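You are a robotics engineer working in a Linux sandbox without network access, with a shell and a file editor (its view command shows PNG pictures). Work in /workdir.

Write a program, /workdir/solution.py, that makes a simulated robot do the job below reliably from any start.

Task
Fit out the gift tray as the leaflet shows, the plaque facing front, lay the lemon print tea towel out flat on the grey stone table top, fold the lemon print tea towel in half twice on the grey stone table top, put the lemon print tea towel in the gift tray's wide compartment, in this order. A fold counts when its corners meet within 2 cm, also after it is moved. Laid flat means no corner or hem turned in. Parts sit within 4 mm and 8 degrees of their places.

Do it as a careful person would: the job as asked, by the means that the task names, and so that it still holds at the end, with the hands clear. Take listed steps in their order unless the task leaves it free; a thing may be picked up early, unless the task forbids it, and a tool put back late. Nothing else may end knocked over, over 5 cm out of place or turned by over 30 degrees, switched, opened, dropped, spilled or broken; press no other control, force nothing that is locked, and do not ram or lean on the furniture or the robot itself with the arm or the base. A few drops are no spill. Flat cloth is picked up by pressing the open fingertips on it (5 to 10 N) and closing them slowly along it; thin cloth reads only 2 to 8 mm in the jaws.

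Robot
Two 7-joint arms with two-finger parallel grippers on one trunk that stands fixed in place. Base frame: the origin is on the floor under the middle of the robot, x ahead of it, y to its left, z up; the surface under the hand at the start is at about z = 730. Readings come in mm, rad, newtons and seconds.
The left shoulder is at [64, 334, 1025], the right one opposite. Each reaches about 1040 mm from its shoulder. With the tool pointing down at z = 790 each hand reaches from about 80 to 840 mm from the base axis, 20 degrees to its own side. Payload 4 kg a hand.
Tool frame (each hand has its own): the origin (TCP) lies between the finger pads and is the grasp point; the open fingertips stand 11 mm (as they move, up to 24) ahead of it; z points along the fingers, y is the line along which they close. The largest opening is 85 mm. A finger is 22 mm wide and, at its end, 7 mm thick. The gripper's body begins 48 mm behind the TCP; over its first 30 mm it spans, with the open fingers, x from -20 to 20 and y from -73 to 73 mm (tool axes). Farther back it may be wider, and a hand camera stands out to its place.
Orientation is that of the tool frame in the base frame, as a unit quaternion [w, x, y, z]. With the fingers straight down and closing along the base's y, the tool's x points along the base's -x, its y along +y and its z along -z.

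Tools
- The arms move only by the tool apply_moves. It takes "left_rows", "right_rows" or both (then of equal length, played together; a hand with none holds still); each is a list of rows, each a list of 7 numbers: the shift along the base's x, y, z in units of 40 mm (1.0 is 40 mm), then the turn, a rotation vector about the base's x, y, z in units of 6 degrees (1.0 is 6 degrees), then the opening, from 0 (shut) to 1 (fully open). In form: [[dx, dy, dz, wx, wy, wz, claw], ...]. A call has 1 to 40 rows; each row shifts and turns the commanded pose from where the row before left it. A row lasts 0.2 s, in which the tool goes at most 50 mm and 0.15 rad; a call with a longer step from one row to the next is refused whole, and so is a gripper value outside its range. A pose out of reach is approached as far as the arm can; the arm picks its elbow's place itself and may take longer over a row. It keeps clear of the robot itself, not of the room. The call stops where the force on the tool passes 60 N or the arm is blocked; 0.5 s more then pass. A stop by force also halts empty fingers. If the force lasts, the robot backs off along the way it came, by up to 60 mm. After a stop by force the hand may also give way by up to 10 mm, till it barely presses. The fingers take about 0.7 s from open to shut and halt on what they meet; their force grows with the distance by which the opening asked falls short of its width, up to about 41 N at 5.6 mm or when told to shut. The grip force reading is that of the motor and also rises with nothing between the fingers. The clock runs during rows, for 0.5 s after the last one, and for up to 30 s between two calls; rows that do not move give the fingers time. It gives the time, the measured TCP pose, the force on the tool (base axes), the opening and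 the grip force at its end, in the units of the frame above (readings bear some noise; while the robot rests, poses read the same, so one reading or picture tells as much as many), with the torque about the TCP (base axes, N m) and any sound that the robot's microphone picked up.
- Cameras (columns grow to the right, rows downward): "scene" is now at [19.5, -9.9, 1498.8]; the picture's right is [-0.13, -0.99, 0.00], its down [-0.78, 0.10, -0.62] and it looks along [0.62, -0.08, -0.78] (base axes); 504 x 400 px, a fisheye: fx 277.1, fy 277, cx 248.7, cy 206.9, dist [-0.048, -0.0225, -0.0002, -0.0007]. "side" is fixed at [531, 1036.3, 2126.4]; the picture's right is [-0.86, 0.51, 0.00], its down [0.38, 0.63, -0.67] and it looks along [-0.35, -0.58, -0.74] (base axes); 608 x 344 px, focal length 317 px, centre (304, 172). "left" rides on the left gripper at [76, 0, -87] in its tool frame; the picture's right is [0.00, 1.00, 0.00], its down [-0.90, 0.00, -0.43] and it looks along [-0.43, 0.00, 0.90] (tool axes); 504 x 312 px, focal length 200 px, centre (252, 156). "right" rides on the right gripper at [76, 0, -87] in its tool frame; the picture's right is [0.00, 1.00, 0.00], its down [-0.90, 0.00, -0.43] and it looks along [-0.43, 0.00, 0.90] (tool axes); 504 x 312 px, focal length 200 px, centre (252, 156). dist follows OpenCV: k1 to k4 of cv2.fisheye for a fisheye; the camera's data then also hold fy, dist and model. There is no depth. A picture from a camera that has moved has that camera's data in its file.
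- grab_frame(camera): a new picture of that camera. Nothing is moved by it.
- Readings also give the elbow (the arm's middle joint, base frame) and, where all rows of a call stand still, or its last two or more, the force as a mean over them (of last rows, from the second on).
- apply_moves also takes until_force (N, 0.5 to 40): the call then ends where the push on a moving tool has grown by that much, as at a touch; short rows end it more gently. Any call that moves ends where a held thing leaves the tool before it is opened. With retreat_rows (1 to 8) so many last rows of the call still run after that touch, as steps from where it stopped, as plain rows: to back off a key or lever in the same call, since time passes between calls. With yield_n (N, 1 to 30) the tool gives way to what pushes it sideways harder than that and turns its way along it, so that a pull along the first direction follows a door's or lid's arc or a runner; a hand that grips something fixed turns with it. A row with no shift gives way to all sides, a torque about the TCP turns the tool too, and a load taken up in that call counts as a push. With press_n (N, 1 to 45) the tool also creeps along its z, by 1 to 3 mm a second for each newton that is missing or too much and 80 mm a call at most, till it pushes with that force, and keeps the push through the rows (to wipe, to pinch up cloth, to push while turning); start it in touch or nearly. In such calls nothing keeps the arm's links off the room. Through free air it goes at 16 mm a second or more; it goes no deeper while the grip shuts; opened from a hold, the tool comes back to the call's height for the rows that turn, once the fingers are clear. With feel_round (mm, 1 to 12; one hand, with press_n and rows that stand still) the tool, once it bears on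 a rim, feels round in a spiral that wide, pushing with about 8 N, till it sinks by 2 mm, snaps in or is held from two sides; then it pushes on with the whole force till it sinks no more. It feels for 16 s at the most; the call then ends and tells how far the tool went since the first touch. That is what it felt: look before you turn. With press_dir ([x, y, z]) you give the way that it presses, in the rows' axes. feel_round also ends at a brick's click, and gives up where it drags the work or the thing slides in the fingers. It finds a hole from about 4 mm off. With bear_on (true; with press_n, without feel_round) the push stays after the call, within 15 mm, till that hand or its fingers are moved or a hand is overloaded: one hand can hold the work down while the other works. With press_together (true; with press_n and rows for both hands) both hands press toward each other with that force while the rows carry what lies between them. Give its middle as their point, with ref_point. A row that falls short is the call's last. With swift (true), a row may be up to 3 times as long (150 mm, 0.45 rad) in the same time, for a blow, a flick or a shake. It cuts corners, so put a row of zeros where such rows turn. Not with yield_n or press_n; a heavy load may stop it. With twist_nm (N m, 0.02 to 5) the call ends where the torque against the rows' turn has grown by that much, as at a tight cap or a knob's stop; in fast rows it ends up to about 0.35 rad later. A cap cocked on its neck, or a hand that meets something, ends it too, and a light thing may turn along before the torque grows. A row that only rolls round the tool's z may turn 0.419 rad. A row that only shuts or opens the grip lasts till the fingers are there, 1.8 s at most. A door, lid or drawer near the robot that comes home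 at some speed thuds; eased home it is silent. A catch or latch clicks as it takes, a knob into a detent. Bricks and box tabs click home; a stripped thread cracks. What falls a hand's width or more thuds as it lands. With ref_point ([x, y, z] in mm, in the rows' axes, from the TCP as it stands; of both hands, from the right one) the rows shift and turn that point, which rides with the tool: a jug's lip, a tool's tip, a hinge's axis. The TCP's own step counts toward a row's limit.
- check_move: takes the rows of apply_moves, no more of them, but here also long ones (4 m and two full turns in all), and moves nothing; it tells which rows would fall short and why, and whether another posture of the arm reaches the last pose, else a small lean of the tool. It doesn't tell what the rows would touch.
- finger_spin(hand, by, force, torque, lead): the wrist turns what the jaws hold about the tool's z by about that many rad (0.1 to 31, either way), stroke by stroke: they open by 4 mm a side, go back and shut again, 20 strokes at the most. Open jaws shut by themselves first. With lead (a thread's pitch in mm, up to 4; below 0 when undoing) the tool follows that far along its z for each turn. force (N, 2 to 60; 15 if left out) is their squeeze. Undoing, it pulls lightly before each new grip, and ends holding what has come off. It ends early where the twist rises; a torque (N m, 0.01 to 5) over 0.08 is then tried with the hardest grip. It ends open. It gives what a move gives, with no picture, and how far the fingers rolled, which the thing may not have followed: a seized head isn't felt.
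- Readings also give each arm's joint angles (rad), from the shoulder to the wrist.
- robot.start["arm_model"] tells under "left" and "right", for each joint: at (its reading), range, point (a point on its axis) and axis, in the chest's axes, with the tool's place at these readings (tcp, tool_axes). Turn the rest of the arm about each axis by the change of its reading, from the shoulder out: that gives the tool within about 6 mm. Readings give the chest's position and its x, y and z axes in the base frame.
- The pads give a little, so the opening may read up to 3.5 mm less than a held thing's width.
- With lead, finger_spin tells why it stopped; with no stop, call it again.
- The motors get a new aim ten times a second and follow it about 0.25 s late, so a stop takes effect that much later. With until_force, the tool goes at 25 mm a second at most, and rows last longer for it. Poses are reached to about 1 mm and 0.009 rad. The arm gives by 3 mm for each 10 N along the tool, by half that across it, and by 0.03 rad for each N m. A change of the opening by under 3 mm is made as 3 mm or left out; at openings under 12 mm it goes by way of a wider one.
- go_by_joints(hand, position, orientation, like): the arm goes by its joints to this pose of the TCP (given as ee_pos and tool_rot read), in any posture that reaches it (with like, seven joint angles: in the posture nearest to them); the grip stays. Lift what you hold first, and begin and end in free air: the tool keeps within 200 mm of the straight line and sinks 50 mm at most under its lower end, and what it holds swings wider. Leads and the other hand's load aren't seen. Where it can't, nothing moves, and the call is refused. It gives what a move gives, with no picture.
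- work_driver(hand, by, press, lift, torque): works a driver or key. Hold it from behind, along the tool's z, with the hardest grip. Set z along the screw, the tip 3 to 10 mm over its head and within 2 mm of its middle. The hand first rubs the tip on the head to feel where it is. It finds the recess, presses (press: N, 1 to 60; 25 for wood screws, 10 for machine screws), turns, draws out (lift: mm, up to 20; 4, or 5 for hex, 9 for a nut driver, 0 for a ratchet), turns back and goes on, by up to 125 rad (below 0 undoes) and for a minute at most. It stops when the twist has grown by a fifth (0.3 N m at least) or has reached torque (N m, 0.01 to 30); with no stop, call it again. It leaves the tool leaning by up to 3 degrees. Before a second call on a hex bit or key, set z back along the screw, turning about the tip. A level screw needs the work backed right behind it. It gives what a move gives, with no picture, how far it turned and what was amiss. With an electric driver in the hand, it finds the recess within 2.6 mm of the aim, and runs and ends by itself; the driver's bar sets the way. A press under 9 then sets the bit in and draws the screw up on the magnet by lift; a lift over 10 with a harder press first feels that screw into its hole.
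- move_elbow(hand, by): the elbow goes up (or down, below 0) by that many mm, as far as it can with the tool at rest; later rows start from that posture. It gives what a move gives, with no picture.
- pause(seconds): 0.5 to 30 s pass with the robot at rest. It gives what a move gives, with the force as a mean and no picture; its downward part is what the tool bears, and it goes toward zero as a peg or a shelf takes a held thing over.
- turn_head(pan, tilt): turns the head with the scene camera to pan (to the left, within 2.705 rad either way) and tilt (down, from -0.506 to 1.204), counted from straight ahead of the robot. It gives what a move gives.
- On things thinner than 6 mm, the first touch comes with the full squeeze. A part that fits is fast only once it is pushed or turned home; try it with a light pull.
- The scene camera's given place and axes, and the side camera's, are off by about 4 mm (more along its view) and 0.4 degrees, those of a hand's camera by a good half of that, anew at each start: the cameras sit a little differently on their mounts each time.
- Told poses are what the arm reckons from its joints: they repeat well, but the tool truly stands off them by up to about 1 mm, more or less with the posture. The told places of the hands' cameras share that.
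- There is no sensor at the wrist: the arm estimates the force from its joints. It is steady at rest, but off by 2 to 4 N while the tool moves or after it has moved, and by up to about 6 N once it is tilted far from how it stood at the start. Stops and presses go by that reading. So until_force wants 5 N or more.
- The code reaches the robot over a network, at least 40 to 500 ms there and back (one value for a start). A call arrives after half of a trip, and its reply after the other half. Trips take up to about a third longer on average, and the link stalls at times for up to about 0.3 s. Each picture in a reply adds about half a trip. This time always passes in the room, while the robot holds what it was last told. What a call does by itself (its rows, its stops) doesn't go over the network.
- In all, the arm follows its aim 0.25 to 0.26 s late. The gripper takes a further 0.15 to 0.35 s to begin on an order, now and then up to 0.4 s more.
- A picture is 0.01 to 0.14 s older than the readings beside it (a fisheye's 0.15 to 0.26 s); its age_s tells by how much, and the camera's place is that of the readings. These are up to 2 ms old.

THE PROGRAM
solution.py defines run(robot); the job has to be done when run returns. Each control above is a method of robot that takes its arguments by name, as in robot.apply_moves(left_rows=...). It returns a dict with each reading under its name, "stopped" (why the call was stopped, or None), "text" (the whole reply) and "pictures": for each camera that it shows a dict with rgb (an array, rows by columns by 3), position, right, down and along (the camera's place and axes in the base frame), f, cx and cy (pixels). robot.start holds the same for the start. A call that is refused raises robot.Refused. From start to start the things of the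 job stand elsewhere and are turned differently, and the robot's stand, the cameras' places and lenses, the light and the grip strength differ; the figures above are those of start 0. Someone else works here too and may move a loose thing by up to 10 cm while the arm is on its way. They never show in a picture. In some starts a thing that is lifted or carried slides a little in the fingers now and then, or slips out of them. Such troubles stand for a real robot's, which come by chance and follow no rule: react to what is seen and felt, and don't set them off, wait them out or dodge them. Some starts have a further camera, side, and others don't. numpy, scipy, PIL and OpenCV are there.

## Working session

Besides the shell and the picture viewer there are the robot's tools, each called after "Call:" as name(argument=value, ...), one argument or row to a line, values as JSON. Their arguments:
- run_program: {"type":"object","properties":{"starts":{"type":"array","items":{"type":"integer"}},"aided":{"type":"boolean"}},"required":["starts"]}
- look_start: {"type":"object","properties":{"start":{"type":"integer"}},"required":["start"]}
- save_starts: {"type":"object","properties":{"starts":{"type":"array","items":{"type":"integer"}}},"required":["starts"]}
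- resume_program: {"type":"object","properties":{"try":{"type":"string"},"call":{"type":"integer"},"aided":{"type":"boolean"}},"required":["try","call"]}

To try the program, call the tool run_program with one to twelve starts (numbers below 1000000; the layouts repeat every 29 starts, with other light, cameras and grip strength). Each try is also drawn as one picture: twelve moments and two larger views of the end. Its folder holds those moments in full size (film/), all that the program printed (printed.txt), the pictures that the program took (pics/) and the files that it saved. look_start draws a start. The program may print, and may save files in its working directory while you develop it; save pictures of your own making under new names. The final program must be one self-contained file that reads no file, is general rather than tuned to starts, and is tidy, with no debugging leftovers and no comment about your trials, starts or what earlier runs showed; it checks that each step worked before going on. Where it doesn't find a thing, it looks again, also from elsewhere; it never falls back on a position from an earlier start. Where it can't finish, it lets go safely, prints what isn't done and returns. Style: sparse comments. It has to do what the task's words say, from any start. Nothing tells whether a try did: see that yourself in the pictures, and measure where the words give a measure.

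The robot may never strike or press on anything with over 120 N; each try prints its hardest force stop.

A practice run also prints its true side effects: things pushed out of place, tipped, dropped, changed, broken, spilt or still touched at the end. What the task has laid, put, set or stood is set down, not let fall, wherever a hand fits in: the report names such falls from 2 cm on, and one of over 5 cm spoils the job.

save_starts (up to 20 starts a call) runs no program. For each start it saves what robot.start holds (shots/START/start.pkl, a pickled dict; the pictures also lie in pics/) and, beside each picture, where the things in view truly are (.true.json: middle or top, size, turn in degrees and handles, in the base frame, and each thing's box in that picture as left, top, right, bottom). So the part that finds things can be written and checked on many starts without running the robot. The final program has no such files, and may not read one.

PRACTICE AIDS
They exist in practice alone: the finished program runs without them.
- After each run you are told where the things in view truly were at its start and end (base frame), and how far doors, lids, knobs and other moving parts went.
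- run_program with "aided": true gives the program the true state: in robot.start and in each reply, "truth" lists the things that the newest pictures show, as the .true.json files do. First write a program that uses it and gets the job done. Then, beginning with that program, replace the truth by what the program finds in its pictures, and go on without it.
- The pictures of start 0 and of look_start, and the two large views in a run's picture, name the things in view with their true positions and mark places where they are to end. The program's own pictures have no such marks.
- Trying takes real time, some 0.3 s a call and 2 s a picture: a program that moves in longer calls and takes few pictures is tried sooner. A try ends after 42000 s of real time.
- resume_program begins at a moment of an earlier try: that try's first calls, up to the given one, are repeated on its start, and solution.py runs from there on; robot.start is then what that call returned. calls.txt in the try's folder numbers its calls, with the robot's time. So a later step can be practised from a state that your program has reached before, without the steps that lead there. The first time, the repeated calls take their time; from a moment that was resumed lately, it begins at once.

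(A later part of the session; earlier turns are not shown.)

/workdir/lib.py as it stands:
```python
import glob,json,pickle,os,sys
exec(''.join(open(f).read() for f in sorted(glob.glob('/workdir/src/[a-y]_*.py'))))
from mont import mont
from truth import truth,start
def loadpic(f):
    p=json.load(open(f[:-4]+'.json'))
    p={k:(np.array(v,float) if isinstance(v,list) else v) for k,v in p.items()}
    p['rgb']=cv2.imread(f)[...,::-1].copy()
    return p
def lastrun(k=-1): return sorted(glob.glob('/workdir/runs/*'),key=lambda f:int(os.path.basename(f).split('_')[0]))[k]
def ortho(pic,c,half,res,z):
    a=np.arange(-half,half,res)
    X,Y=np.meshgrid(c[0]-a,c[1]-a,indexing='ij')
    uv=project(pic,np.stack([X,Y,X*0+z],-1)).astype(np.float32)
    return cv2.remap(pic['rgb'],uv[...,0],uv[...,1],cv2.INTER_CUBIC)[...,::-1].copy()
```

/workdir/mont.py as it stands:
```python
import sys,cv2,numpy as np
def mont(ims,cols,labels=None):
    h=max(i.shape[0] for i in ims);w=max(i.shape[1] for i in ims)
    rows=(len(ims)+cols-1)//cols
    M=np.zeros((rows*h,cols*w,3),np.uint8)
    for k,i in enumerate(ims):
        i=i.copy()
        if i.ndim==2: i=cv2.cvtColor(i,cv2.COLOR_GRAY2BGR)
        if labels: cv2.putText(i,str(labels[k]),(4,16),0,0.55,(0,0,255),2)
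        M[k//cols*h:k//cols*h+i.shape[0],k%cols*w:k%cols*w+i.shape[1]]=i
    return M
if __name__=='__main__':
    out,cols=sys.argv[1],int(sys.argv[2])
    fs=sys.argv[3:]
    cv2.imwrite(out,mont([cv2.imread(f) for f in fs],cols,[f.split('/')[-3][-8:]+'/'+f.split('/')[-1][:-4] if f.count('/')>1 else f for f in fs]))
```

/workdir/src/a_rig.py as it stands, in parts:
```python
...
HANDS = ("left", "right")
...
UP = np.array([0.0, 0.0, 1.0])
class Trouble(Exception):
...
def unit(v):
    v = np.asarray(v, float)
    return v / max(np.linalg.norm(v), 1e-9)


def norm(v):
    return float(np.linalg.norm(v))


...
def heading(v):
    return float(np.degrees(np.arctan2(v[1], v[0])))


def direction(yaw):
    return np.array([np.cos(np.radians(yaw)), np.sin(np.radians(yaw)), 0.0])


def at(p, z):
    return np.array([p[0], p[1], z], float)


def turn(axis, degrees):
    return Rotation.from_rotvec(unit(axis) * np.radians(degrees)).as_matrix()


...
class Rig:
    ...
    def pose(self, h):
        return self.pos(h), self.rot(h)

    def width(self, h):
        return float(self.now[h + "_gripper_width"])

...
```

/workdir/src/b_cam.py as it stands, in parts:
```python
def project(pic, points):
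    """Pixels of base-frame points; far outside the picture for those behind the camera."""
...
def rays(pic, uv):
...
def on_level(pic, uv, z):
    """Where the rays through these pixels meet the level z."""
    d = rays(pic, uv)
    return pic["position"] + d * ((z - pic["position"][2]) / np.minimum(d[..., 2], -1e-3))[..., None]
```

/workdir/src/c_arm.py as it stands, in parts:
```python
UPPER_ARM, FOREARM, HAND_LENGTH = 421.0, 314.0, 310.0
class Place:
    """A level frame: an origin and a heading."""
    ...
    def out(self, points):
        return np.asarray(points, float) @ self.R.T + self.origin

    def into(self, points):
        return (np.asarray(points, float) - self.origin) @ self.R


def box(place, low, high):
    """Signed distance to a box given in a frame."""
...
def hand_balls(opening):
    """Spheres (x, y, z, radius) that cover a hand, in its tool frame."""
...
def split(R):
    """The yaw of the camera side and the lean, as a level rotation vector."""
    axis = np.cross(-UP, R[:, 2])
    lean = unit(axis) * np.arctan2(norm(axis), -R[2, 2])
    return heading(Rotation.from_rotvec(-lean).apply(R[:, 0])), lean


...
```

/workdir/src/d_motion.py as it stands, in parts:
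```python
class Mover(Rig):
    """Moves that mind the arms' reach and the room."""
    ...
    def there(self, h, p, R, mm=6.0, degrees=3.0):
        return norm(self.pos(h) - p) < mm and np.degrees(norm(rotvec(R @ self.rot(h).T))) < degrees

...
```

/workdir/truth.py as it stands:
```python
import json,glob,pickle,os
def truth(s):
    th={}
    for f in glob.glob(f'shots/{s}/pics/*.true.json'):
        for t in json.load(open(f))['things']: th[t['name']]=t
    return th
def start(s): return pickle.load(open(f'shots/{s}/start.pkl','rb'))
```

View /workdir/v/a.png

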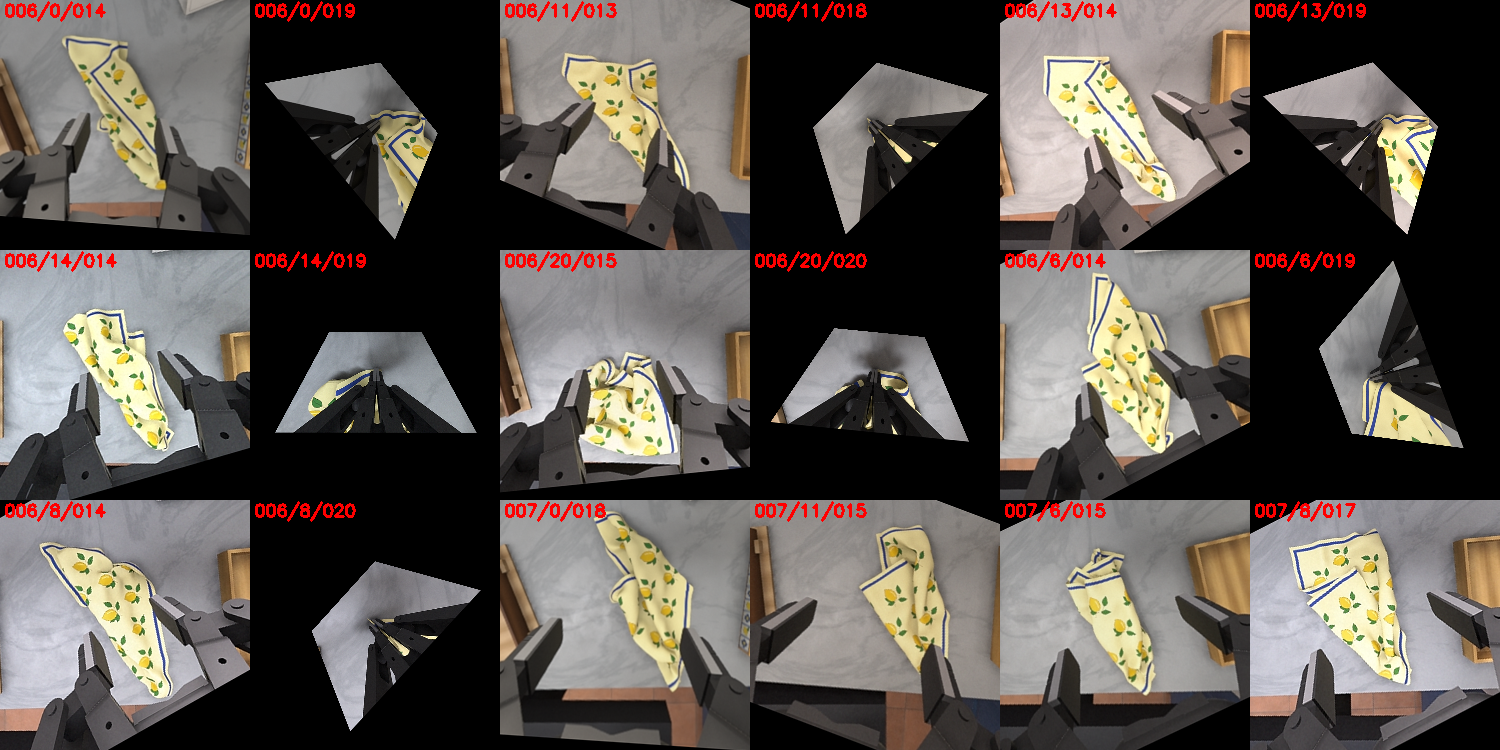

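```bash
cd /workdir; python3 - <<'E'
from lib import *
ims=[];lab=[]
for f in ['runs/007_start8/pics/017_right.png','runs/007_start6/pics/015_right.png','runs/008_start8/pics/064_right.png']+sorted(glob.glob('runs/003_start1/pics/00[24]_right.png'))[:1]+sorted(glob.glob('runs/00[45]*/pics/*_right.png'))[1:3]:
    p=loadpic(f)
    c=on_level(p,[252,150],730)
    print(f,p['position'])
    ims.append(ortho(p,c,300,1.25,735)); lab.append(f[5:])
cv2.imwrite('v/a.png',mont(ims,3,lab))
E
ls runs/00[45]*/pics/*.png | grep -v 000_ | tr '\n' ' '
```

```text
runs/007_start8/pics/017_right.png [ 557.7  -75.7 1107.5]
runs/007_start6/pics/015_right.png [ 525.1 -108.9 1107.7]
runs/008_start8/pics/064_right.png [ 505.   -59.5 1125.4]
runs/003_start1/pics/002_right.png [ 584.3 -378.2  977.1]
runs/004_start1/pics/002_right.png [ 529.7 -168.1  916.3]
runs/004_start1/pics/007_right.png [ 530.7 -167.9  842.6]
runs/004_start1/pics/002_right.png runs/004_start1/pics/007_right.png runs/004_start1/pics/009_right.png runs/004_start1/pics/010_scene.png runs/004_start1/pics/012_scene.png runs/004_start1/pics/014_scene.png runs/004_start1/pics/015_side.png runs/004_start1/pics/017_scene.png runs/004_start1/pics/019_scene.png runs/004_start1/pics/023_right.png runs/004_start1/pics/024_scene.png runs/005_start13/pics/009_scene.png runs/005_start13/pics/012_scene.png runs/005_start13/pics/014_left.png runs/005_start13/pics/021_scene.png runs/005_start13/pics/024_scene.png runs/005_start23/pics/009_scene.png runs/005_start23/pics/011_scene.png runs/005_start23/pics/013_left.png runs/005_start23/pics/019_scene.png runs/005_start23/pics/021_scene.png runs/005_start9/pics/010_scene.png runs/005_start9/pics/013_scene.png runs/005_start9/pics/015_left.png runs/005_start9/pics/022_scene.png runs/005_start9/pics/025_scene.png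 
```

View /workdir/v/a.png

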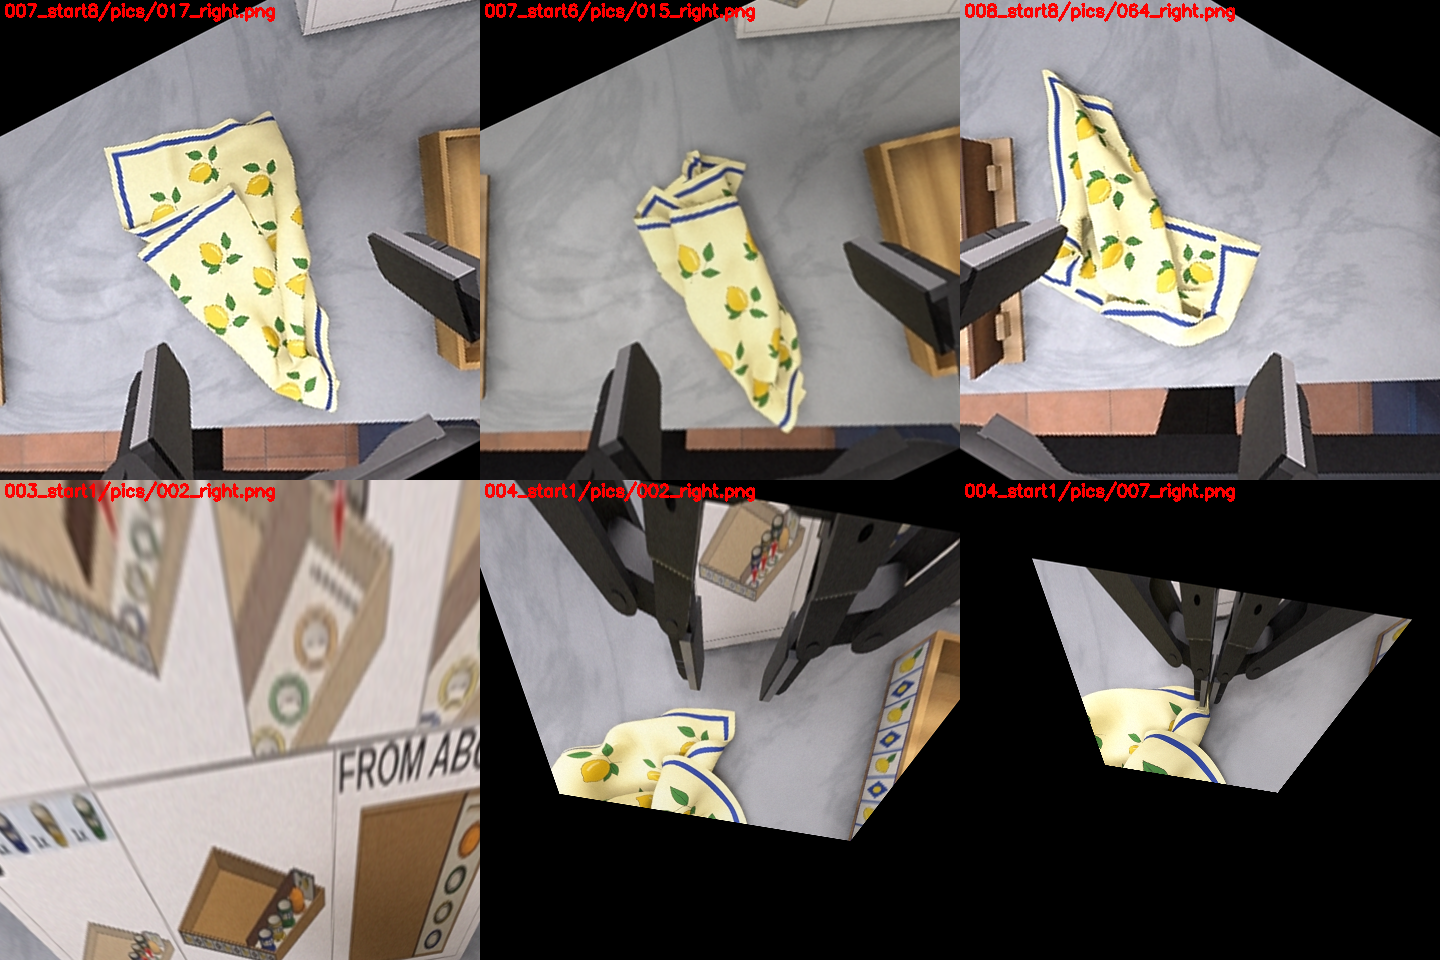

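```bash
cd /workdir; cat > dev.py <<'E'
from lib import *
class Fake:
    def __init__(s,st): s.start=st
def world(s):
    t=truth(s); g=Mover(Fake(start(s)))
    T=t['grey stone table top']; yaw=T['yaw']-90
    g.table=Place(at(T['top'],730)-390*direction(yaw),yaw)
    g.solids['room']=[box(g.table,(-2000,-1500,-800),(2000,-590,2000))]
    for n,k in (('wooden gift tray','tray'),('cup board','board'),('gift tray leaflet','leaflet')):
        o=t[n]; sz=np.array(o['size']); pl=Place(at(o['centre'],730),o['yaw'])
        g.solids[k]=[box(pl,(-sz[0]/2,-sz[1]/2,-50),(sz[0]/2,sz[1]/2,sz[2]))]
    return g,t
E
python3 - <<'E'
from dev import *
ims=[]
for s in range(29):
    g,t=world(s)
    im=np.full((150,240,3),255,np.uint8)
    U,V=np.meshgrid(np.arange(750,0,-5),np.arange(600,-600,-5),indexing='ij')
    W=g.table.out(np.stack([U,V,0*U+1],-1))
    d=np.min([g.solids[k][0](W) for k in ('tray','board','leaflet')],0)
    hl=np.hypot(W[...,0]-60,W[...,1]-330); hr=np.hypot(W[...,0]-60,W[...,1]+330)
    im[hl>725]=(230,230,255); im[hl>880]=(170,170,255); im[hr>725]=(255,220,220);im[hr<260]=(255,160,160); im[d<0]=(90,90,90)
    im[::20,::20]=0
    ims.append(im)
cv2.imwrite('v/a.png',mont([cv2.copyMakeBorder(i,1,1,1,1,0) for i in ims],6,[str(i) for i in range(29)]))
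E
```

```text
Traceback (most recent call last):
  File "<stdin>", line 4, in <module>
  File "/workdir/dev.py", line 10, in world
    o=t[n]; sz=np.array(o['size']); pl=Place(at(o['centre'],730),o['yaw'])
      ~^^^
KeyError: 'gift tray leaflet'
```

View /workdir/v/a.png

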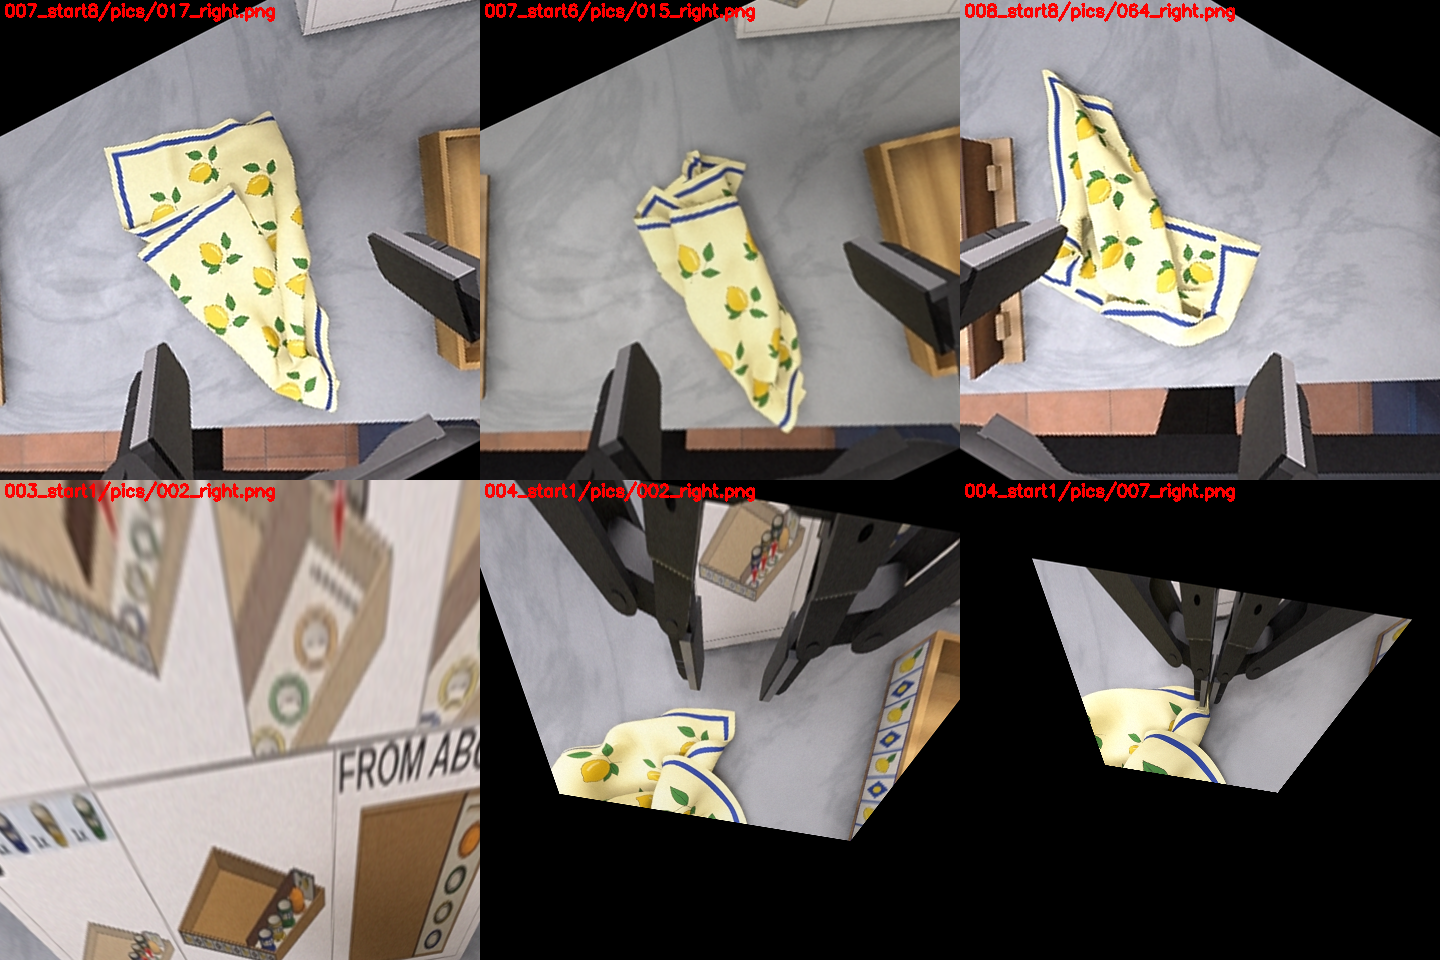

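```bash
cd /workdir; sed -i 's/        o=t\[n\]; sz/        if n not in t: print(s,"no",k); g.solids[k]=[box(g.table,(3000,0,0),(3001,1,1))]; continue\n        o=t[n]; sz/' dev.py
python3 - <<'E'
from dev import *
ims=[]
for s in range(29):
    g,t=world(s)
    im=np.full((150,240,3),255,np.uint8)
    U,V=np.meshgrid(np.arange(750,0,-5),np.arange(600,-600,-5),indexing='ij')
    W=g.table.out(np.stack([U,V,0*U+1],-1))
    d=np.min([g.solids[k][0](W) for k in ('tray','board','leaflet')],0)
    hl=np.hypot(W[...,0]-60,W[...,1]-330); hr=np.hypot(W[...,0]-60,W[...,1]+330)
    im[hl>725]=(230,230,255); im[hl>880]=(170,170,255); im[hr>725]=(255,220,220);im[hr<260]=(255,160,160); im[d<0]=(90,90,90)
    im[::20,::20]=0
    ims.append(im)
cv2.imwrite('v/b.png',mont([cv2.copyMakeBorder(i,1,1,1,1,0) for i in ims],6,[str(i) for i in range(29)]))
E
```

```text
0 no leaflet
2 no leaflet
5 no leaflet
6 no leaflet
8 no leaflet
9 no leaflet
11 no leaflet
19 no leaflet
20 no leaflet
23 no leaflet
25 no leaflet
28 no leaflet
```

View /workdir/v/b.png

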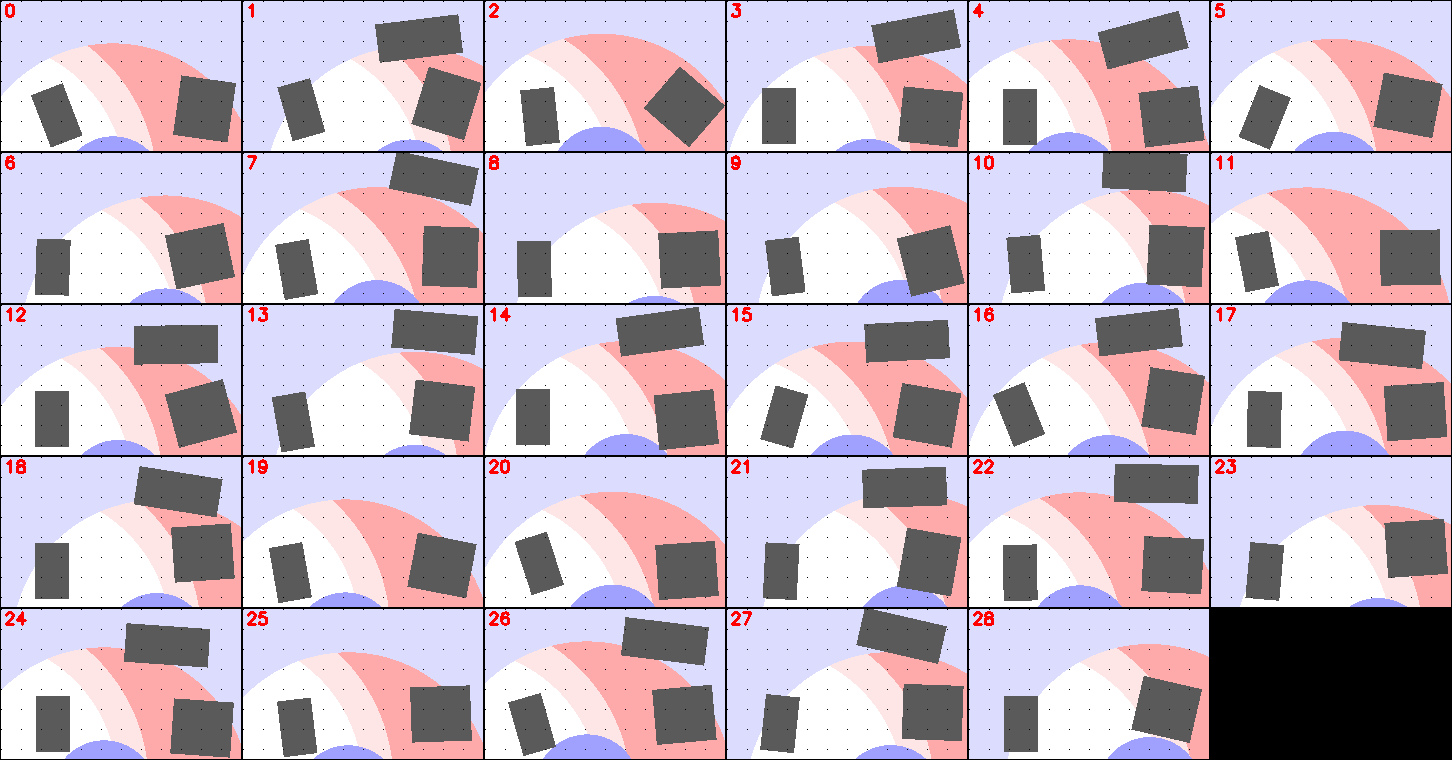

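```bash
cd /workdir; python3 - <<'E' 2>&1 | grep -v leaflet
from dev import *
import pickle
for f in sorted(glob.glob('runs/00[4-8]*/log.pkl')):
    L=pickle.load(open(f,'rb')); m=np.zeros(6)
    for e in L:
        for t in e[2].get('truth',[]) or []:
            if 'own_corners' in t:
                c=np.array(t['own_corners']); m=np.maximum(m,[norm(c[a]-c[b]) for a,b in ((0,1),(2,3),(0,3),(1,2),(0,2),(1,3))])
    print(f[5:17],m.round())
for s in range(29):
    g,t=world(s)
    if 'gift tray leaflet' not in t: g.solids['leaflet']=[box(g.table,(480,-590,0),(780,-60,265))]
    out=[]
    for rng in (range(-45,46,5),range(60,121,5)):
        best=(-99,)
        e=np.array([(a,b,0) for a in np.linspace(-155,155,8) for b in np.linspace(-225,225,12) if abs(a)>150 or abs(b)>220])
        for th in rng:
            E=e@turn(UP,th).T
            C=np.array([(u,v,1) for u in range(160,361,10) for v in range(-100,141,10)],float)
            Pt=C[:,None]+E[None]
            W=g.table.out(Pt)
            d=np.min([g.solids[k][0](W) for k in ('tray','board','leaflet')],0).min(1)
            d=np.minimum(d,Pt[...,0].min(1))
            d=np.where(Pt[...,0].max(1)<520,d,-99)
            i=d.argmax(); best=max(best,(round(d[i]),th,*C[i,:2].astype(int).tolist()))
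        out.append(best)
    print(s,round(g.table.origin[1]),out)
E
```

```text
006_start0/l [247. 345. 134. 307. 466. 247.]
006_start1/l [164. 187. 148. 243. 212. 292.]
006_start11/ [451. 319. 315. 297. 536. 203.]
006_start13/ [229. 305. 160. 267. 418. 258.]
006_start14/ [166. 319. 183. 265. 362. 196.]
006_start20/ [156. 214.  48. 252. 199. 204.]
006_start6/l [257. 315. 169. 282. 461. 245.]
006_start8/l [429. 298. 261. 249. 516. 234.]
007_start0/l [364. 432. 185. 270. 485. 252.]
007_start11/ [403. 315. 200. 310. 457. 208.]
007_start6/l [390. 399. 143. 315. 488. 322.]
007_start8/l [445. 435. 305. 294. 544. 397.]
008_start8/l [396. 436. 200. 279. 480. 393.]
0 -369 [(19, -10, 310, -30), (15, 90, 240, -70)]
1 -88 [(2, -15, 290, -40), (7, 100, 260, 50)]
2 -359 [(0, 5, 240, 20), (15, 90, 240, 10)]
3 -208 [(31, 0, 250, 0), (44, 90, 270, 60)]
4 -421 [(26, 5, 210, 0), (18, 100, 270, 80)]
5 -310 [(-6, 0, 340, 0), (15, 90, 240, 0)]
6 -108 [(11, 10, 260, 10), (15, 90, 240, -40)]
7 -277 [(45, 10, 320, 0), (55, 90, 280, -30)]
8 -77 [(40, 0, 210, 0), (20, 100, 270, 90)]
9 -65 [(16, 10, 230, -20), (15, 90, 240, -80)]
10 -56 [(35, 0, 360, -30), (57, 90, 290, 0)]
11 -464 [(29, 5, 210, 20), (25, 95, 270, 100)]
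12 -334 [(15, 0, 220, 20), (17, 100, 270, 80)]
13 -56 [(24, 0, 350, 20), (45, 90, 270, 20)]
14 -227 [(33, 0, 260, 20), (28, 95, 270, 90)]
15 -320 [(2, -10, 290, -30), (5, 90, 230, -60)]
16 -237 [(28, -5, 310, -20), (23, 90, 250, -60)]
17 -267 [(29, 5, 250, -10), (8, 85, 250, 70)]
18 -140 [(30, 5, 250, 0), (27, 90, 260, 70)]
19 -401 [(25, -10, 300, 0), (23, 95, 270, 100)]
20 -298 [(11, 5, 270, -10), (15, 90, 240, -50)]
21 -47 [(25, -10, 320, -30), (23, 90, 250, 40)]
22 -391 [(36, 0, 330, 0), (42, 95, 280, 60)]
23 -79 [(29, 5, 240, -20), (15, 90, 240, 10)]
24 -405 [(26, 0, 290, 0), (15, 90, 240, 20)]
25 -383 [(13, 5, 240, 10), (19, 100, 270, 80)]
26 -429 [(31, 5, 300, 20), (33, 90, 260, 60)]
27 -108 [(31, -5, 210, -10), (47, 90, 280, 30)]
28 -34 [(11, 0, 250, 20), (16, 100, 270, 80)]
```

```bash
cd /workdir; cat > src/e_see.py <<'E'


class Sheet:
    """A level grid for pictures drawn from straight above."""

    def __init__(self, place, low, high, step):
        self.place, self.low, self.step = place, np.array(low, float), step
        a, b = np.meshgrid(*(np.arange(low[i], high[i], step) for i in (0, 1)), indexing="ij")
        self.points = place.out(np.stack([a, b, 0 * a], -1))

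    def index(self, p):
        return (self.place.into(p)[..., :2] - self.low) / self.step

    def point(self, index):
        flat = np.asarray(index, float) * self.step + self.low
        return self.place.out(np.concatenate([flat, 0 * flat[..., :1]], -1))

    def sample(self, image, p):
        index = self.index(p)
        values = ndimage.map_coordinates(np.asarray(image, np.float32), index.reshape(-1, 2).T, order=1)
        return values.reshape(index.shape[:-1])

    def draw(self, pics, height=0.0):
        """Colours at this height, each from the picture that shows the spot best, and where there are any."""
        points = self.points + height * UP
        colour, best = np.ones(points.shape, np.float32), np.zeros(points.shape[:2])
        for pic in pics:
            uv = project(pic, points).astype(np.float32)
            line = pic["position"] - points
            far = np.linalg.norm(line, axis=-1)
            worth = cv2.remap(pic["free"], uv[..., 0], uv[..., 1], cv2.INTER_NEAREST) * (line[..., 2] / far) ** 2 / far
            seen = cv2.remap(pic["colour"], uv[..., 0], uv[..., 1], cv2.INTER_CUBIC, borderMode=cv2.BORDER_REPLICATE)
            colour[worth > best] = seen[worth > best]
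            best = np.maximum(best, worth)
        return np.maximum(colour, 0.01), best > 0


def pixels(pic):
    rows, columns = pic["rgb"].shape[:2]
    return np.stack(np.meshgrid(np.arange(columns), np.arange(rows)), -1)


def free_of(pic, points, radii):
    """The pixels that none of these spheres cover."""
    small = rays(pic, pixels(pic)[1::3, 1::3])
    small /= np.linalg.norm(small, axis=-1, keepdims=True)
    line = points - pic["position"]
    far = np.linalg.norm(line, axis=-1)
    outside = far > radii + 12
    reach = np.cos(np.arcsin(radii[outside] / far[outside]))
    free = ~(small @ (line / far[:, None])[outside].T > reach).any(-1)
    free = cv2.erode(free.astype(np.uint8), np.ones((3, 3)))
    return cv2.resize(free, pic["rgb"].shape[1::-1], interpolation=cv2.INTER_NEAREST)


def grey_of(rgb):
    """The commonest nearly grey colour among these pixels."""
    rgb = rgb[(rgb.min(-1) > 40) & (rgb.max(-1) < 250)].astype(float)
    cast = np.log(rgb[:, [0, 2]] / rgb[:, [1]])
    middle = np.zeros(2)
    for radius in (0.22, 0.12, 0.07, 0.05):
        near = np.linalg.norm(cast - middle, axis=1) < radius
        if near.sum() < 50:
            return np.full(3, 150.0)
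        middle = np.median(cast[near], 0)
    return np.median(rgb[near], 0)


def tints(colour, blur=0.0):
    """How light, how much more yellow than blue, and how much more red than green."""
    r, g, b = np.moveaxis(cv2.GaussianBlur(colour, (0, 0), blur) if blur else colour, -1, 0)
    light = (r + g + b) / 3
    return light, ((r + g) / 2 - b) / (light + 0.05), (r - g) / (r + g + 0.1)


def disc(radius):
    r = max(int(round(radius)), 1)
    return cv2.getStructuringElement(cv2.MORPH_ELLIPSE, (2 * r + 1, 2 * r + 1))


def opened(mask, radius):
    return cv2.morphologyEx(mask.astype(np.uint8), cv2.MORPH_OPEN, disc(radius)) > 0


def closed(mask, radius):
    return cv2.morphologyEx(mask.astype(np.uint8), cv2.MORPH_CLOSE, disc(radius)) > 0


def blobs(mask, least=1):
    """The connected parts of a mask, the largest first."""
    labels, _ = ndimage.label(mask)
    sizes = np.bincount(labels.ravel())[1:]
    return [labels == i + 1 for i in np.argsort(-sizes)[:12] if sizes[i] >= least]


class Seer(Mover):
    """Adds to each picture its colours relative to the table's grey, and what the arms leave free."""

    def __init__(self, robot):
        super().__init__(robot)
        self.grey = {}

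    def prepared(self, camera, pic):
        pic = dict(pic)
        for key in ("position", "right", "down", "along"):
            pic[key] = np.array(pic[key], float)
        points, radii = [], []
        for h in HANDS:
            (p, R), hand = self.pose(h), hand_balls(self.width(h))
            hand = hand[(hand[:, 2] > -90) | (h != camera)]
            points.append(hand[:, :3] @ R.T + p)
            radii.append(hand[:, 3] + (2 if h == camera else 8))
            if h != camera:
                joints = [p - HAND_LENGTH * R[:, 2], self.now[h + "_elbow"], self.arm[h].shoulder]
                points += [np.linspace(a, b, 12) for a, b in zip(joints, joints[1:])]
                radii.append(np.full(24, 58.0))
        pic["free"] = free_of(pic, np.vstack(points), np.concatenate(radii))
        if camera not in self.grey:
            spots = on_level(pic, pixels(pic), self.table.origin[2])
            inside = box(self.table, (20, -570, -5), (600, 570, 5))(spots) < 0
            self.grey[camera] = grey_of(pic["rgb"][inside & (pic["free"] > 0)])
        pic["colour"] = (pic["rgb"] / self.grey[camera]).astype(np.float32)
        return pic

    def frame(self, camera):
        return self.prepared(camera, super().frame(camera))
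E
cat >> dev.py <<'E'
def quat(R):
    x,y,z,w=Rotation.from_matrix(R).as_quat(); return [w,x,y,z]
def replay(run,cls=None):
    """yields (g, camera, prepared pic, file) for the pictures of a logged run"""
    import re
    s=int(run.split('start')[1].rstrip('/'))%29
    g0,t=world(s); g=(cls or Seer)(Fake(start(s))); g.table=g0.table; g.solids=g0.solids
    L=pickle.load(open(run+'/log.pkl','rb'))
    fs=sorted(f for f in glob.glob(run+'/pics/*.png') if '/000_' not in f)
    k=0
    for name,a,r,_ in L:
        g.now.update(r)
        if name=='grab_frame':
            f=fs[k]; k+=1
            yield g,a['camera'],g.prepared(a['camera'],loadpic(f)),f
def u8(c): return np.clip(c*150,0,255).astype(np.uint8)[::-1,::-1,::-1].copy()
E
python3 - <<'E' 2>&1 | grep -v leaflet
from dev import *
ims=[]
for run in ['runs/007_start8','runs/006_start14','runs/008_start8']:
    for g,c,p,f in replay(run):
        im=p['rgb'][...,::-1].copy(); e=cv2.morphologyEx(p['free'],cv2.MORPH_GRADIENT,np.ones((3,3)))>0; im[e]=(0,0,255); ims.append(cv2.resize(im,None,fx=.7,fy=.7)); print(f,g.grey[c],g.width('right'))
cv2.imwrite('v/b.png',mont([ims[i] for i in (0,1,2,5,6,9,10,11)],4))
E
```

```text
runs/007_start8/pics/017_right.png [157. 157. 165.] 85.1
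runs/007_start8/pics/024_scene.png [160. 158. 162.] 2.6
runs/007_start8/pics/029_left.png [185. 187. 198.] 2.6
runs/007_start8/pics/036_scene.png [160. 158. 162.] 2.9
runs/007_start8/pics/039_scene.png [160. 158. 162.] 2.6
runs/006_start14/pics/014_right.png [161. 168. 175.] 49.7
runs/006_start14/pics/019_right.png [161. 168. 175.] 0.0
runs/006_start14/pics/028_right.png [161. 168. 175.] 50.9
runs/008_start8/pics/053_scene.png [171. 169. 173.] 0.0
runs/008_start8/pics/055_scene.png [171. 169. 173.] 0.0
runs/008_start8/pics/056_left.png [151. 153. 161.] 0.0
runs/008_start8/pics/059_left.png [151. 153. 161.] 46.1
runs/008_start8/pics/060_right.png [155. 155. 163.] 46.1
runs/008_start8/pics/064_right.png [155. 155. 163.] 85.1
```

View /workdir/v/b.png

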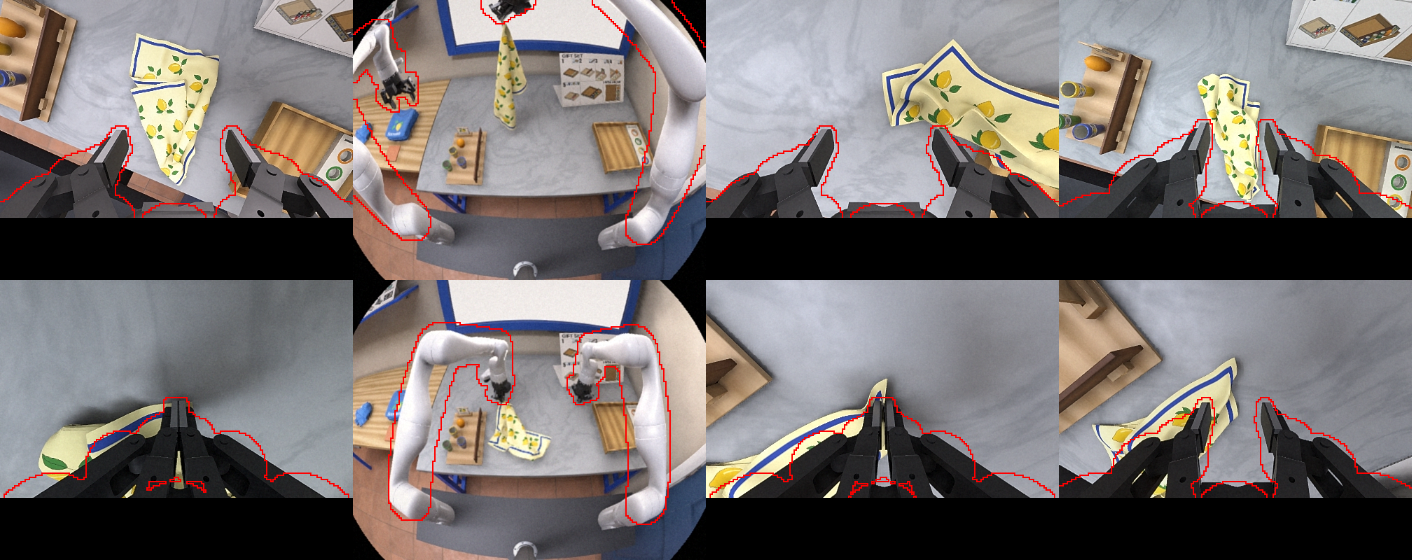

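```bash
cd /workdir; cat > src/t_cloth.py <<'E'


LONG, SHORT = 450.0, 320.0
HEM = 13.0


def length_of(line):
    return float(np.linalg.norm(np.diff(line, axis=0), axis=1).sum())


def along_line(line, distance):
    """The point that far along a line, and the line's direction there."""
    arc = np.r_[0, np.cumsum(np.linalg.norm(np.diff(line, axis=0), axis=1))]
    point = lambda s: np.array([np.interp(s, arc, line[:, i]) for i in range(3)])
    return point(distance), unit(point(distance + 14) - point(distance - 14))


def left_of(d):
    return np.cross(UP, d)


class Hem:
    """A visible stretch of the stripe, running so that the cloth lies to its left where that is known."""

    def __init__(self, line):
        self.line, self.length = line, length_of(line)
        self.corner = [None, None]
        self.side = 0.0

    def end(self, k):
        """An end, and the direction from it along the hem."""
        line = self.line[::-1] if k else self.line
        return line[0], unit(line[min(len(line) - 1, 8)] - line[min(len(line) - 2, 1)])

    def reverse(self):
        self.line, self.corner, self.side = self.line[::-1], self.corner[::-1], -self.side


class Cloth:
    """The towel as it shows from above: its outline, the hems by their blue stripe, and its corners."""

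    def __init__(self, sheet, colour, seen, allowed):
        self.sheet, self.colour, self.seen = sheet, colour, seen
        light, yellow, red = tints(colour, 0.7)
        self.blue = np.where(seen & allowed, -yellow, 0)
        cream = opened((yellow > 0.13) & (red < 0.045) & (light > 0.3) & seen & allowed, 1)
        stripe = (self.blue > 0.15) & (cv2.dilate(cream.astype(np.uint8), disc(5)) > 0)
        parts = blobs(closed(cream | stripe, 2), 3000 / sheet.step ** 2)
        if not parts:
            raise Trouble("the towel is not in view")
        lemon = (yellow > 0.85) & (red < 0.13) & seen & allowed
        whole = closed(cream | stripe | lemon, 2)
        self.mask = ndimage.binary_fill_holes(next(b for b in blobs(whole) if b[parts[0]].any()))
        self.print = self.mask & (yellow > 0.5)
        self.blue = np.where(self.mask, self.blue, 0)
        self.area = self.mask.sum() * sheet.step ** 2
        self.middle = sheet.points[self.mask].mean(0)
        self.hems = self.traced()
        self.corners = self.joined()
        for hem in self.hems:
            self.orient(hem)
        self.hems.sort(key=lambda hem: -hem.length)

    def follow(self, p, d, blue):
        line = []
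        while len(line) < 170:
            turns = np.arange(-28, 29, 4.0)
            ways = np.array([direction(heading(d) + t) for t in turns])
            values = self.sheet.sample(blue, p + ways[:, None] * np.array([3, 6, 9, 12])[:, None]).clip(-0.1, 0.6)
            k = np.argmax(values @ [1, 1, 0.8, 0.6] - (turns / 50) ** 2)
            across = p + 3 * ways[k] + np.arange(-3, 3.1)[:, None] * left_of(ways[k])
            weights = self.sheet.sample(blue, across).clip(0, None)
            if weights[2:5].max() < 0.12:
                break
            centred = weights @ across / weights.sum()
            p = (centred + across[3]) / 2
            line.append(p)
            d = unit(p - line[-5] + 6 * ways[k]) if len(line) > 4 else unit(d + 0.5 * ways[k])
        return line

    def traced(self):
        blue = self.blue.astype(np.float32)
        smooth = cv2.GaussianBlur(blue.clip(0, 0.6), (0, 0), 1.2)
        a, b = np.gradient(smooth)
        aa, ab, bb = (cv2.GaussianBlur(v, (0, 0), 7 / self.sheet.step) for v in (a * a, a * b, b * b))
        seeds = np.where(blue > 0.2, smooth * np.hypot(aa - bb, 2 * ab) ** 2 / (aa + bb + 1e-9) ** 2, 0)
        hems, done = [], np.zeros(blue.shape, np.uint8)
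        for _ in range(60):
            i = np.unravel_index(np.argmax(seeds * (done == 0)), seeds.shape)
            if seeds[i] * (done[i] == 0) < 0.08:
                break
            p = self.sheet.point(i)
            d = direction(self.sheet.place.yaw + np.degrees(np.arctan2(2 * ab[i], aa[i] - bb[i])) / 2 + 90)
            line = np.array(self.follow(p, -d, blue)[::-1] + [p] + self.follow(p, d, blue))
            fresh = np.mean(self.sheet.sample(done, line) < 0.5)
            path = np.round(self.sheet.index(np.vstack([line, line[-1:]]))[:, ::-1]).astype(np.int32)
            cv2.polylines(done, [path], False, 1, int(9 / self.sheet.step))
            if len(line) > 6 and fresh > 0.5:
                hems.append(Hem(ndimage.uniform_filter1d(line, 3, axis=0, mode="nearest")))
        return hems

    def joined(self):
        """Where two stripes end in a right angle with cloth beyond it: (tip of the stripe, way in)."""
        corners = []
        ends = [(hem, k) for hem in self.hems for k in (0, 1) if hem.length > 22]
        for n, (one, j) in enumerate(ends):
            for two, k in ends[:n]:
                (p, a), (q, b) = one.end(j), two.end(k)
                if one is two or norm(p - q) > 11 or abs(a @ b) > 0.62 or one.corner[j] or two.corner[k]:
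                    continue
                s = np.linalg.solve(np.c_[a[:2], -b[:2]], (q + 6 * b - p - 6 * a)[:2])
                vertex, inward = p + (6 + s[0]) * a, unit(a + b)
                arms = vertex + np.arange(2, 15, 2)[:, None, None] * np.array([a, b])
                beyond = vertex - np.array([9 * inward, 7 * a, 7 * b, 7 * a - 14 * b, 7 * b - 14 * a])
                if self.sheet.sample(self.blue, arms).min() > 0.05 and self.sheet.sample(self.mask, beyond).mean() > 0.7 \
                        and self.sheet.sample(self.blue, beyond[:3]).max() < 0.12:
                    one.corner[j] = two.corner[k] = (vertex, inward)
                    corners.append((vertex, inward))
        return corners

    def orient(self, hem):
        """Finds the side on which the cloth goes on: away from the table, toward the print, inside the corners."""
        normal = left_of(np.gradient(hem.line, axis=0))
        normal /= np.linalg.norm(normal, axis=1, keepdims=True)
        for sign in (1, -1):
            band = lambda *offsets: hem.line + sign * np.array(offsets)[:, None, None] * normal
            hem.side += sign * (1.5 * self.sheet.sample(self.mask, band(17, 21, 25)).mean()
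                                + 4 * self.sheet.sample(self.print, band(10, 15, 20, 25)).mean())
        for k in (0, 1):
            if hem.corner[k]:
                hem.side += 3 * np.sign(left_of(hem.end(k)[1]) @ hem.corner[k][1]) * (1 - 2 * k)
        if hem.side < 0:
            hem.reverse()
E
cat >> dev.py <<'E'
def show_cloth(c,crop=True,extra=()):
    im=np.clip(c.colour*150,0,255).astype(np.uint8)[...,::-1].copy(); im[~c.seen]//=3
    e=cv2.morphologyEx(c.mask.astype(np.uint8),cv2.MORPH_GRADIENT,np.ones((2,2)))>0; im[e]=(255,0,255)
    ix=lambda p:np.round(c.sheet.index(p)[...,::-1]).astype(np.int32)
    for k,h in enumerate(c.hems):
        cv2.polylines(im,[ix(h.line)],False,[(0,0,255),(0,255,0),(255,255,0),(0,160,255),(255,255,255)][min(k,4)],1)
        p,d=along_line(h.line,h.length/2); cv2.line(im,tuple(map(int,ix(p))),tuple(map(int,ix(p+left_of(d)*min(h.side,1.5)*20))),(0,0,0),1)
    for v,d in c.corners: cv2.circle(im,tuple(map(int,ix(v))),6,(0,0,255),1)
    for p in extra: cv2.drawMarker(im,tuple(map(int,ix(np.array(p)))),(0,0,0),cv2.MARKER_TILTED_CROSS,8)
    if crop:
        w=crop if crop is not True else 300; m=ix(c.middle); im=cv2.getRectSubPix(im,(w,w),(float(m[0]),float(m[1])))
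    return im[::-1,::-1].copy()
E
cat > t1.py <<'E'
from dev import *
import time
ims=[];lab=[]
for run in sorted(glob.glob('runs/00[678]*')):
    for g,c,p,f in replay(run):
        if c=='scene' or p['position'][2]<1000: continue
        sh=Sheet(g.table,(-60,-420),(600,420),1.5)
        t=time.time(); col,seen=sh.draw([p],5)
        allowed=np.min([g.solids[k][0](sh.points) for k in ('tray','board','leaflet')],0)>5
        try: cl=Cloth(sh,col,seen,allowed)
        except Trouble: continue
        ims.append(show_cloth(cl)); lab.append(f[5:8]+'/'+run.split('start')[1]+' %.1f'%(time.time()-t))
cv2.imwrite('v/b.png',mont(ims[:15],5,lab))
E
python3 t1.py | grep -v leaflet
```

```text
(no output)
```

View /workdir/v/b.png

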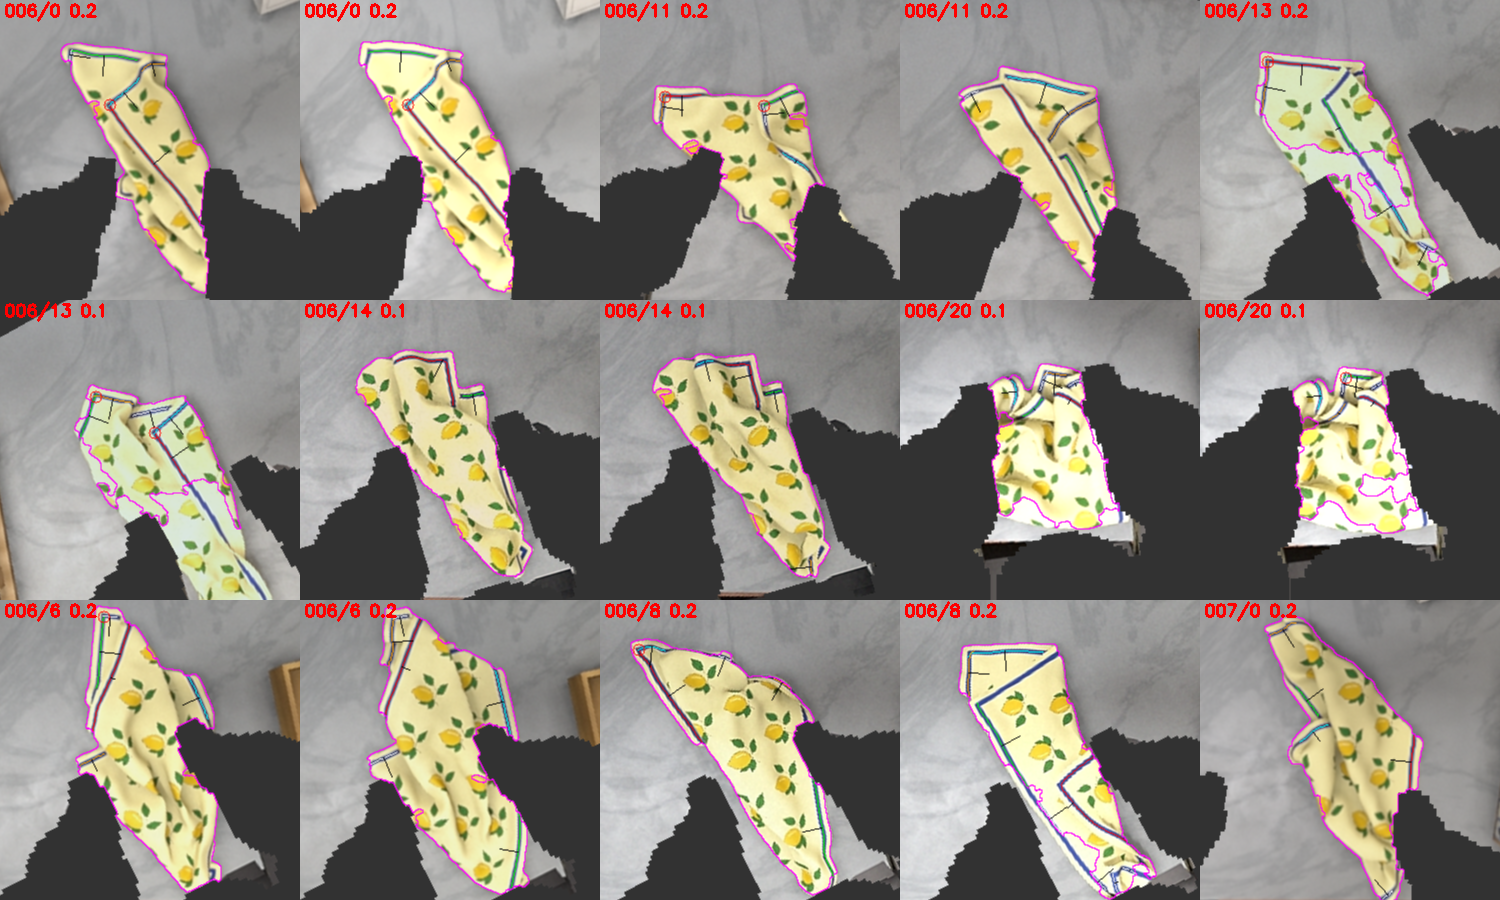

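```bash
cd /workdir; python3 - <<'E' | grep -v leaflet
from dev import *
ims=[]
for run,k in (('runs/006_start20',0),('runs/006_start13',2),('runs/006_start8',2)):
    g,c,p,f=list(replay(run))[k]
    im=p['rgb'][...,::-1].copy(); ims.append(im)
    l,y,r=tints(p['colour'],0.7)
    ims.append(cv2.applyColorMap(np.clip(128+y*400,0,255).astype(np.uint8),cv2.COLORMAP_JET))
    print(f,g.grey[c]); print(p['rgb'][150:300:20,250].tolist())
cv2.imwrite('v/b.png',mont([ims[i] for i in (0,2,4,1,3,5)],3))
E
```

```text
runs/006_start20/pics/015_right.png [139. 138. 140.]
[[168, 169, 172], [158, 158, 160], [120, 126, 163], [215, 190, 114], [171, 158, 109], [181, 192, 139], [242, 224, 158], [183, 183, 187]]
runs/006_start13/pics/027_right.png [175. 165. 164.]
[[166, 167, 185], [255, 255, 227], [255, 255, 209], [255, 251, 193], [255, 254, 196], [255, 245, 161], [255, 255, 241], [120, 123, 176]]
runs/006_start8/pics/028_right.png [150. 149. 156.]
[[254, 250, 204], [255, 255, 229], [76, 90, 153], [255, 255, 255], [255, 255, 202], [255, 255, 236], [255, 255, 255], [72, 85, 136]]
```

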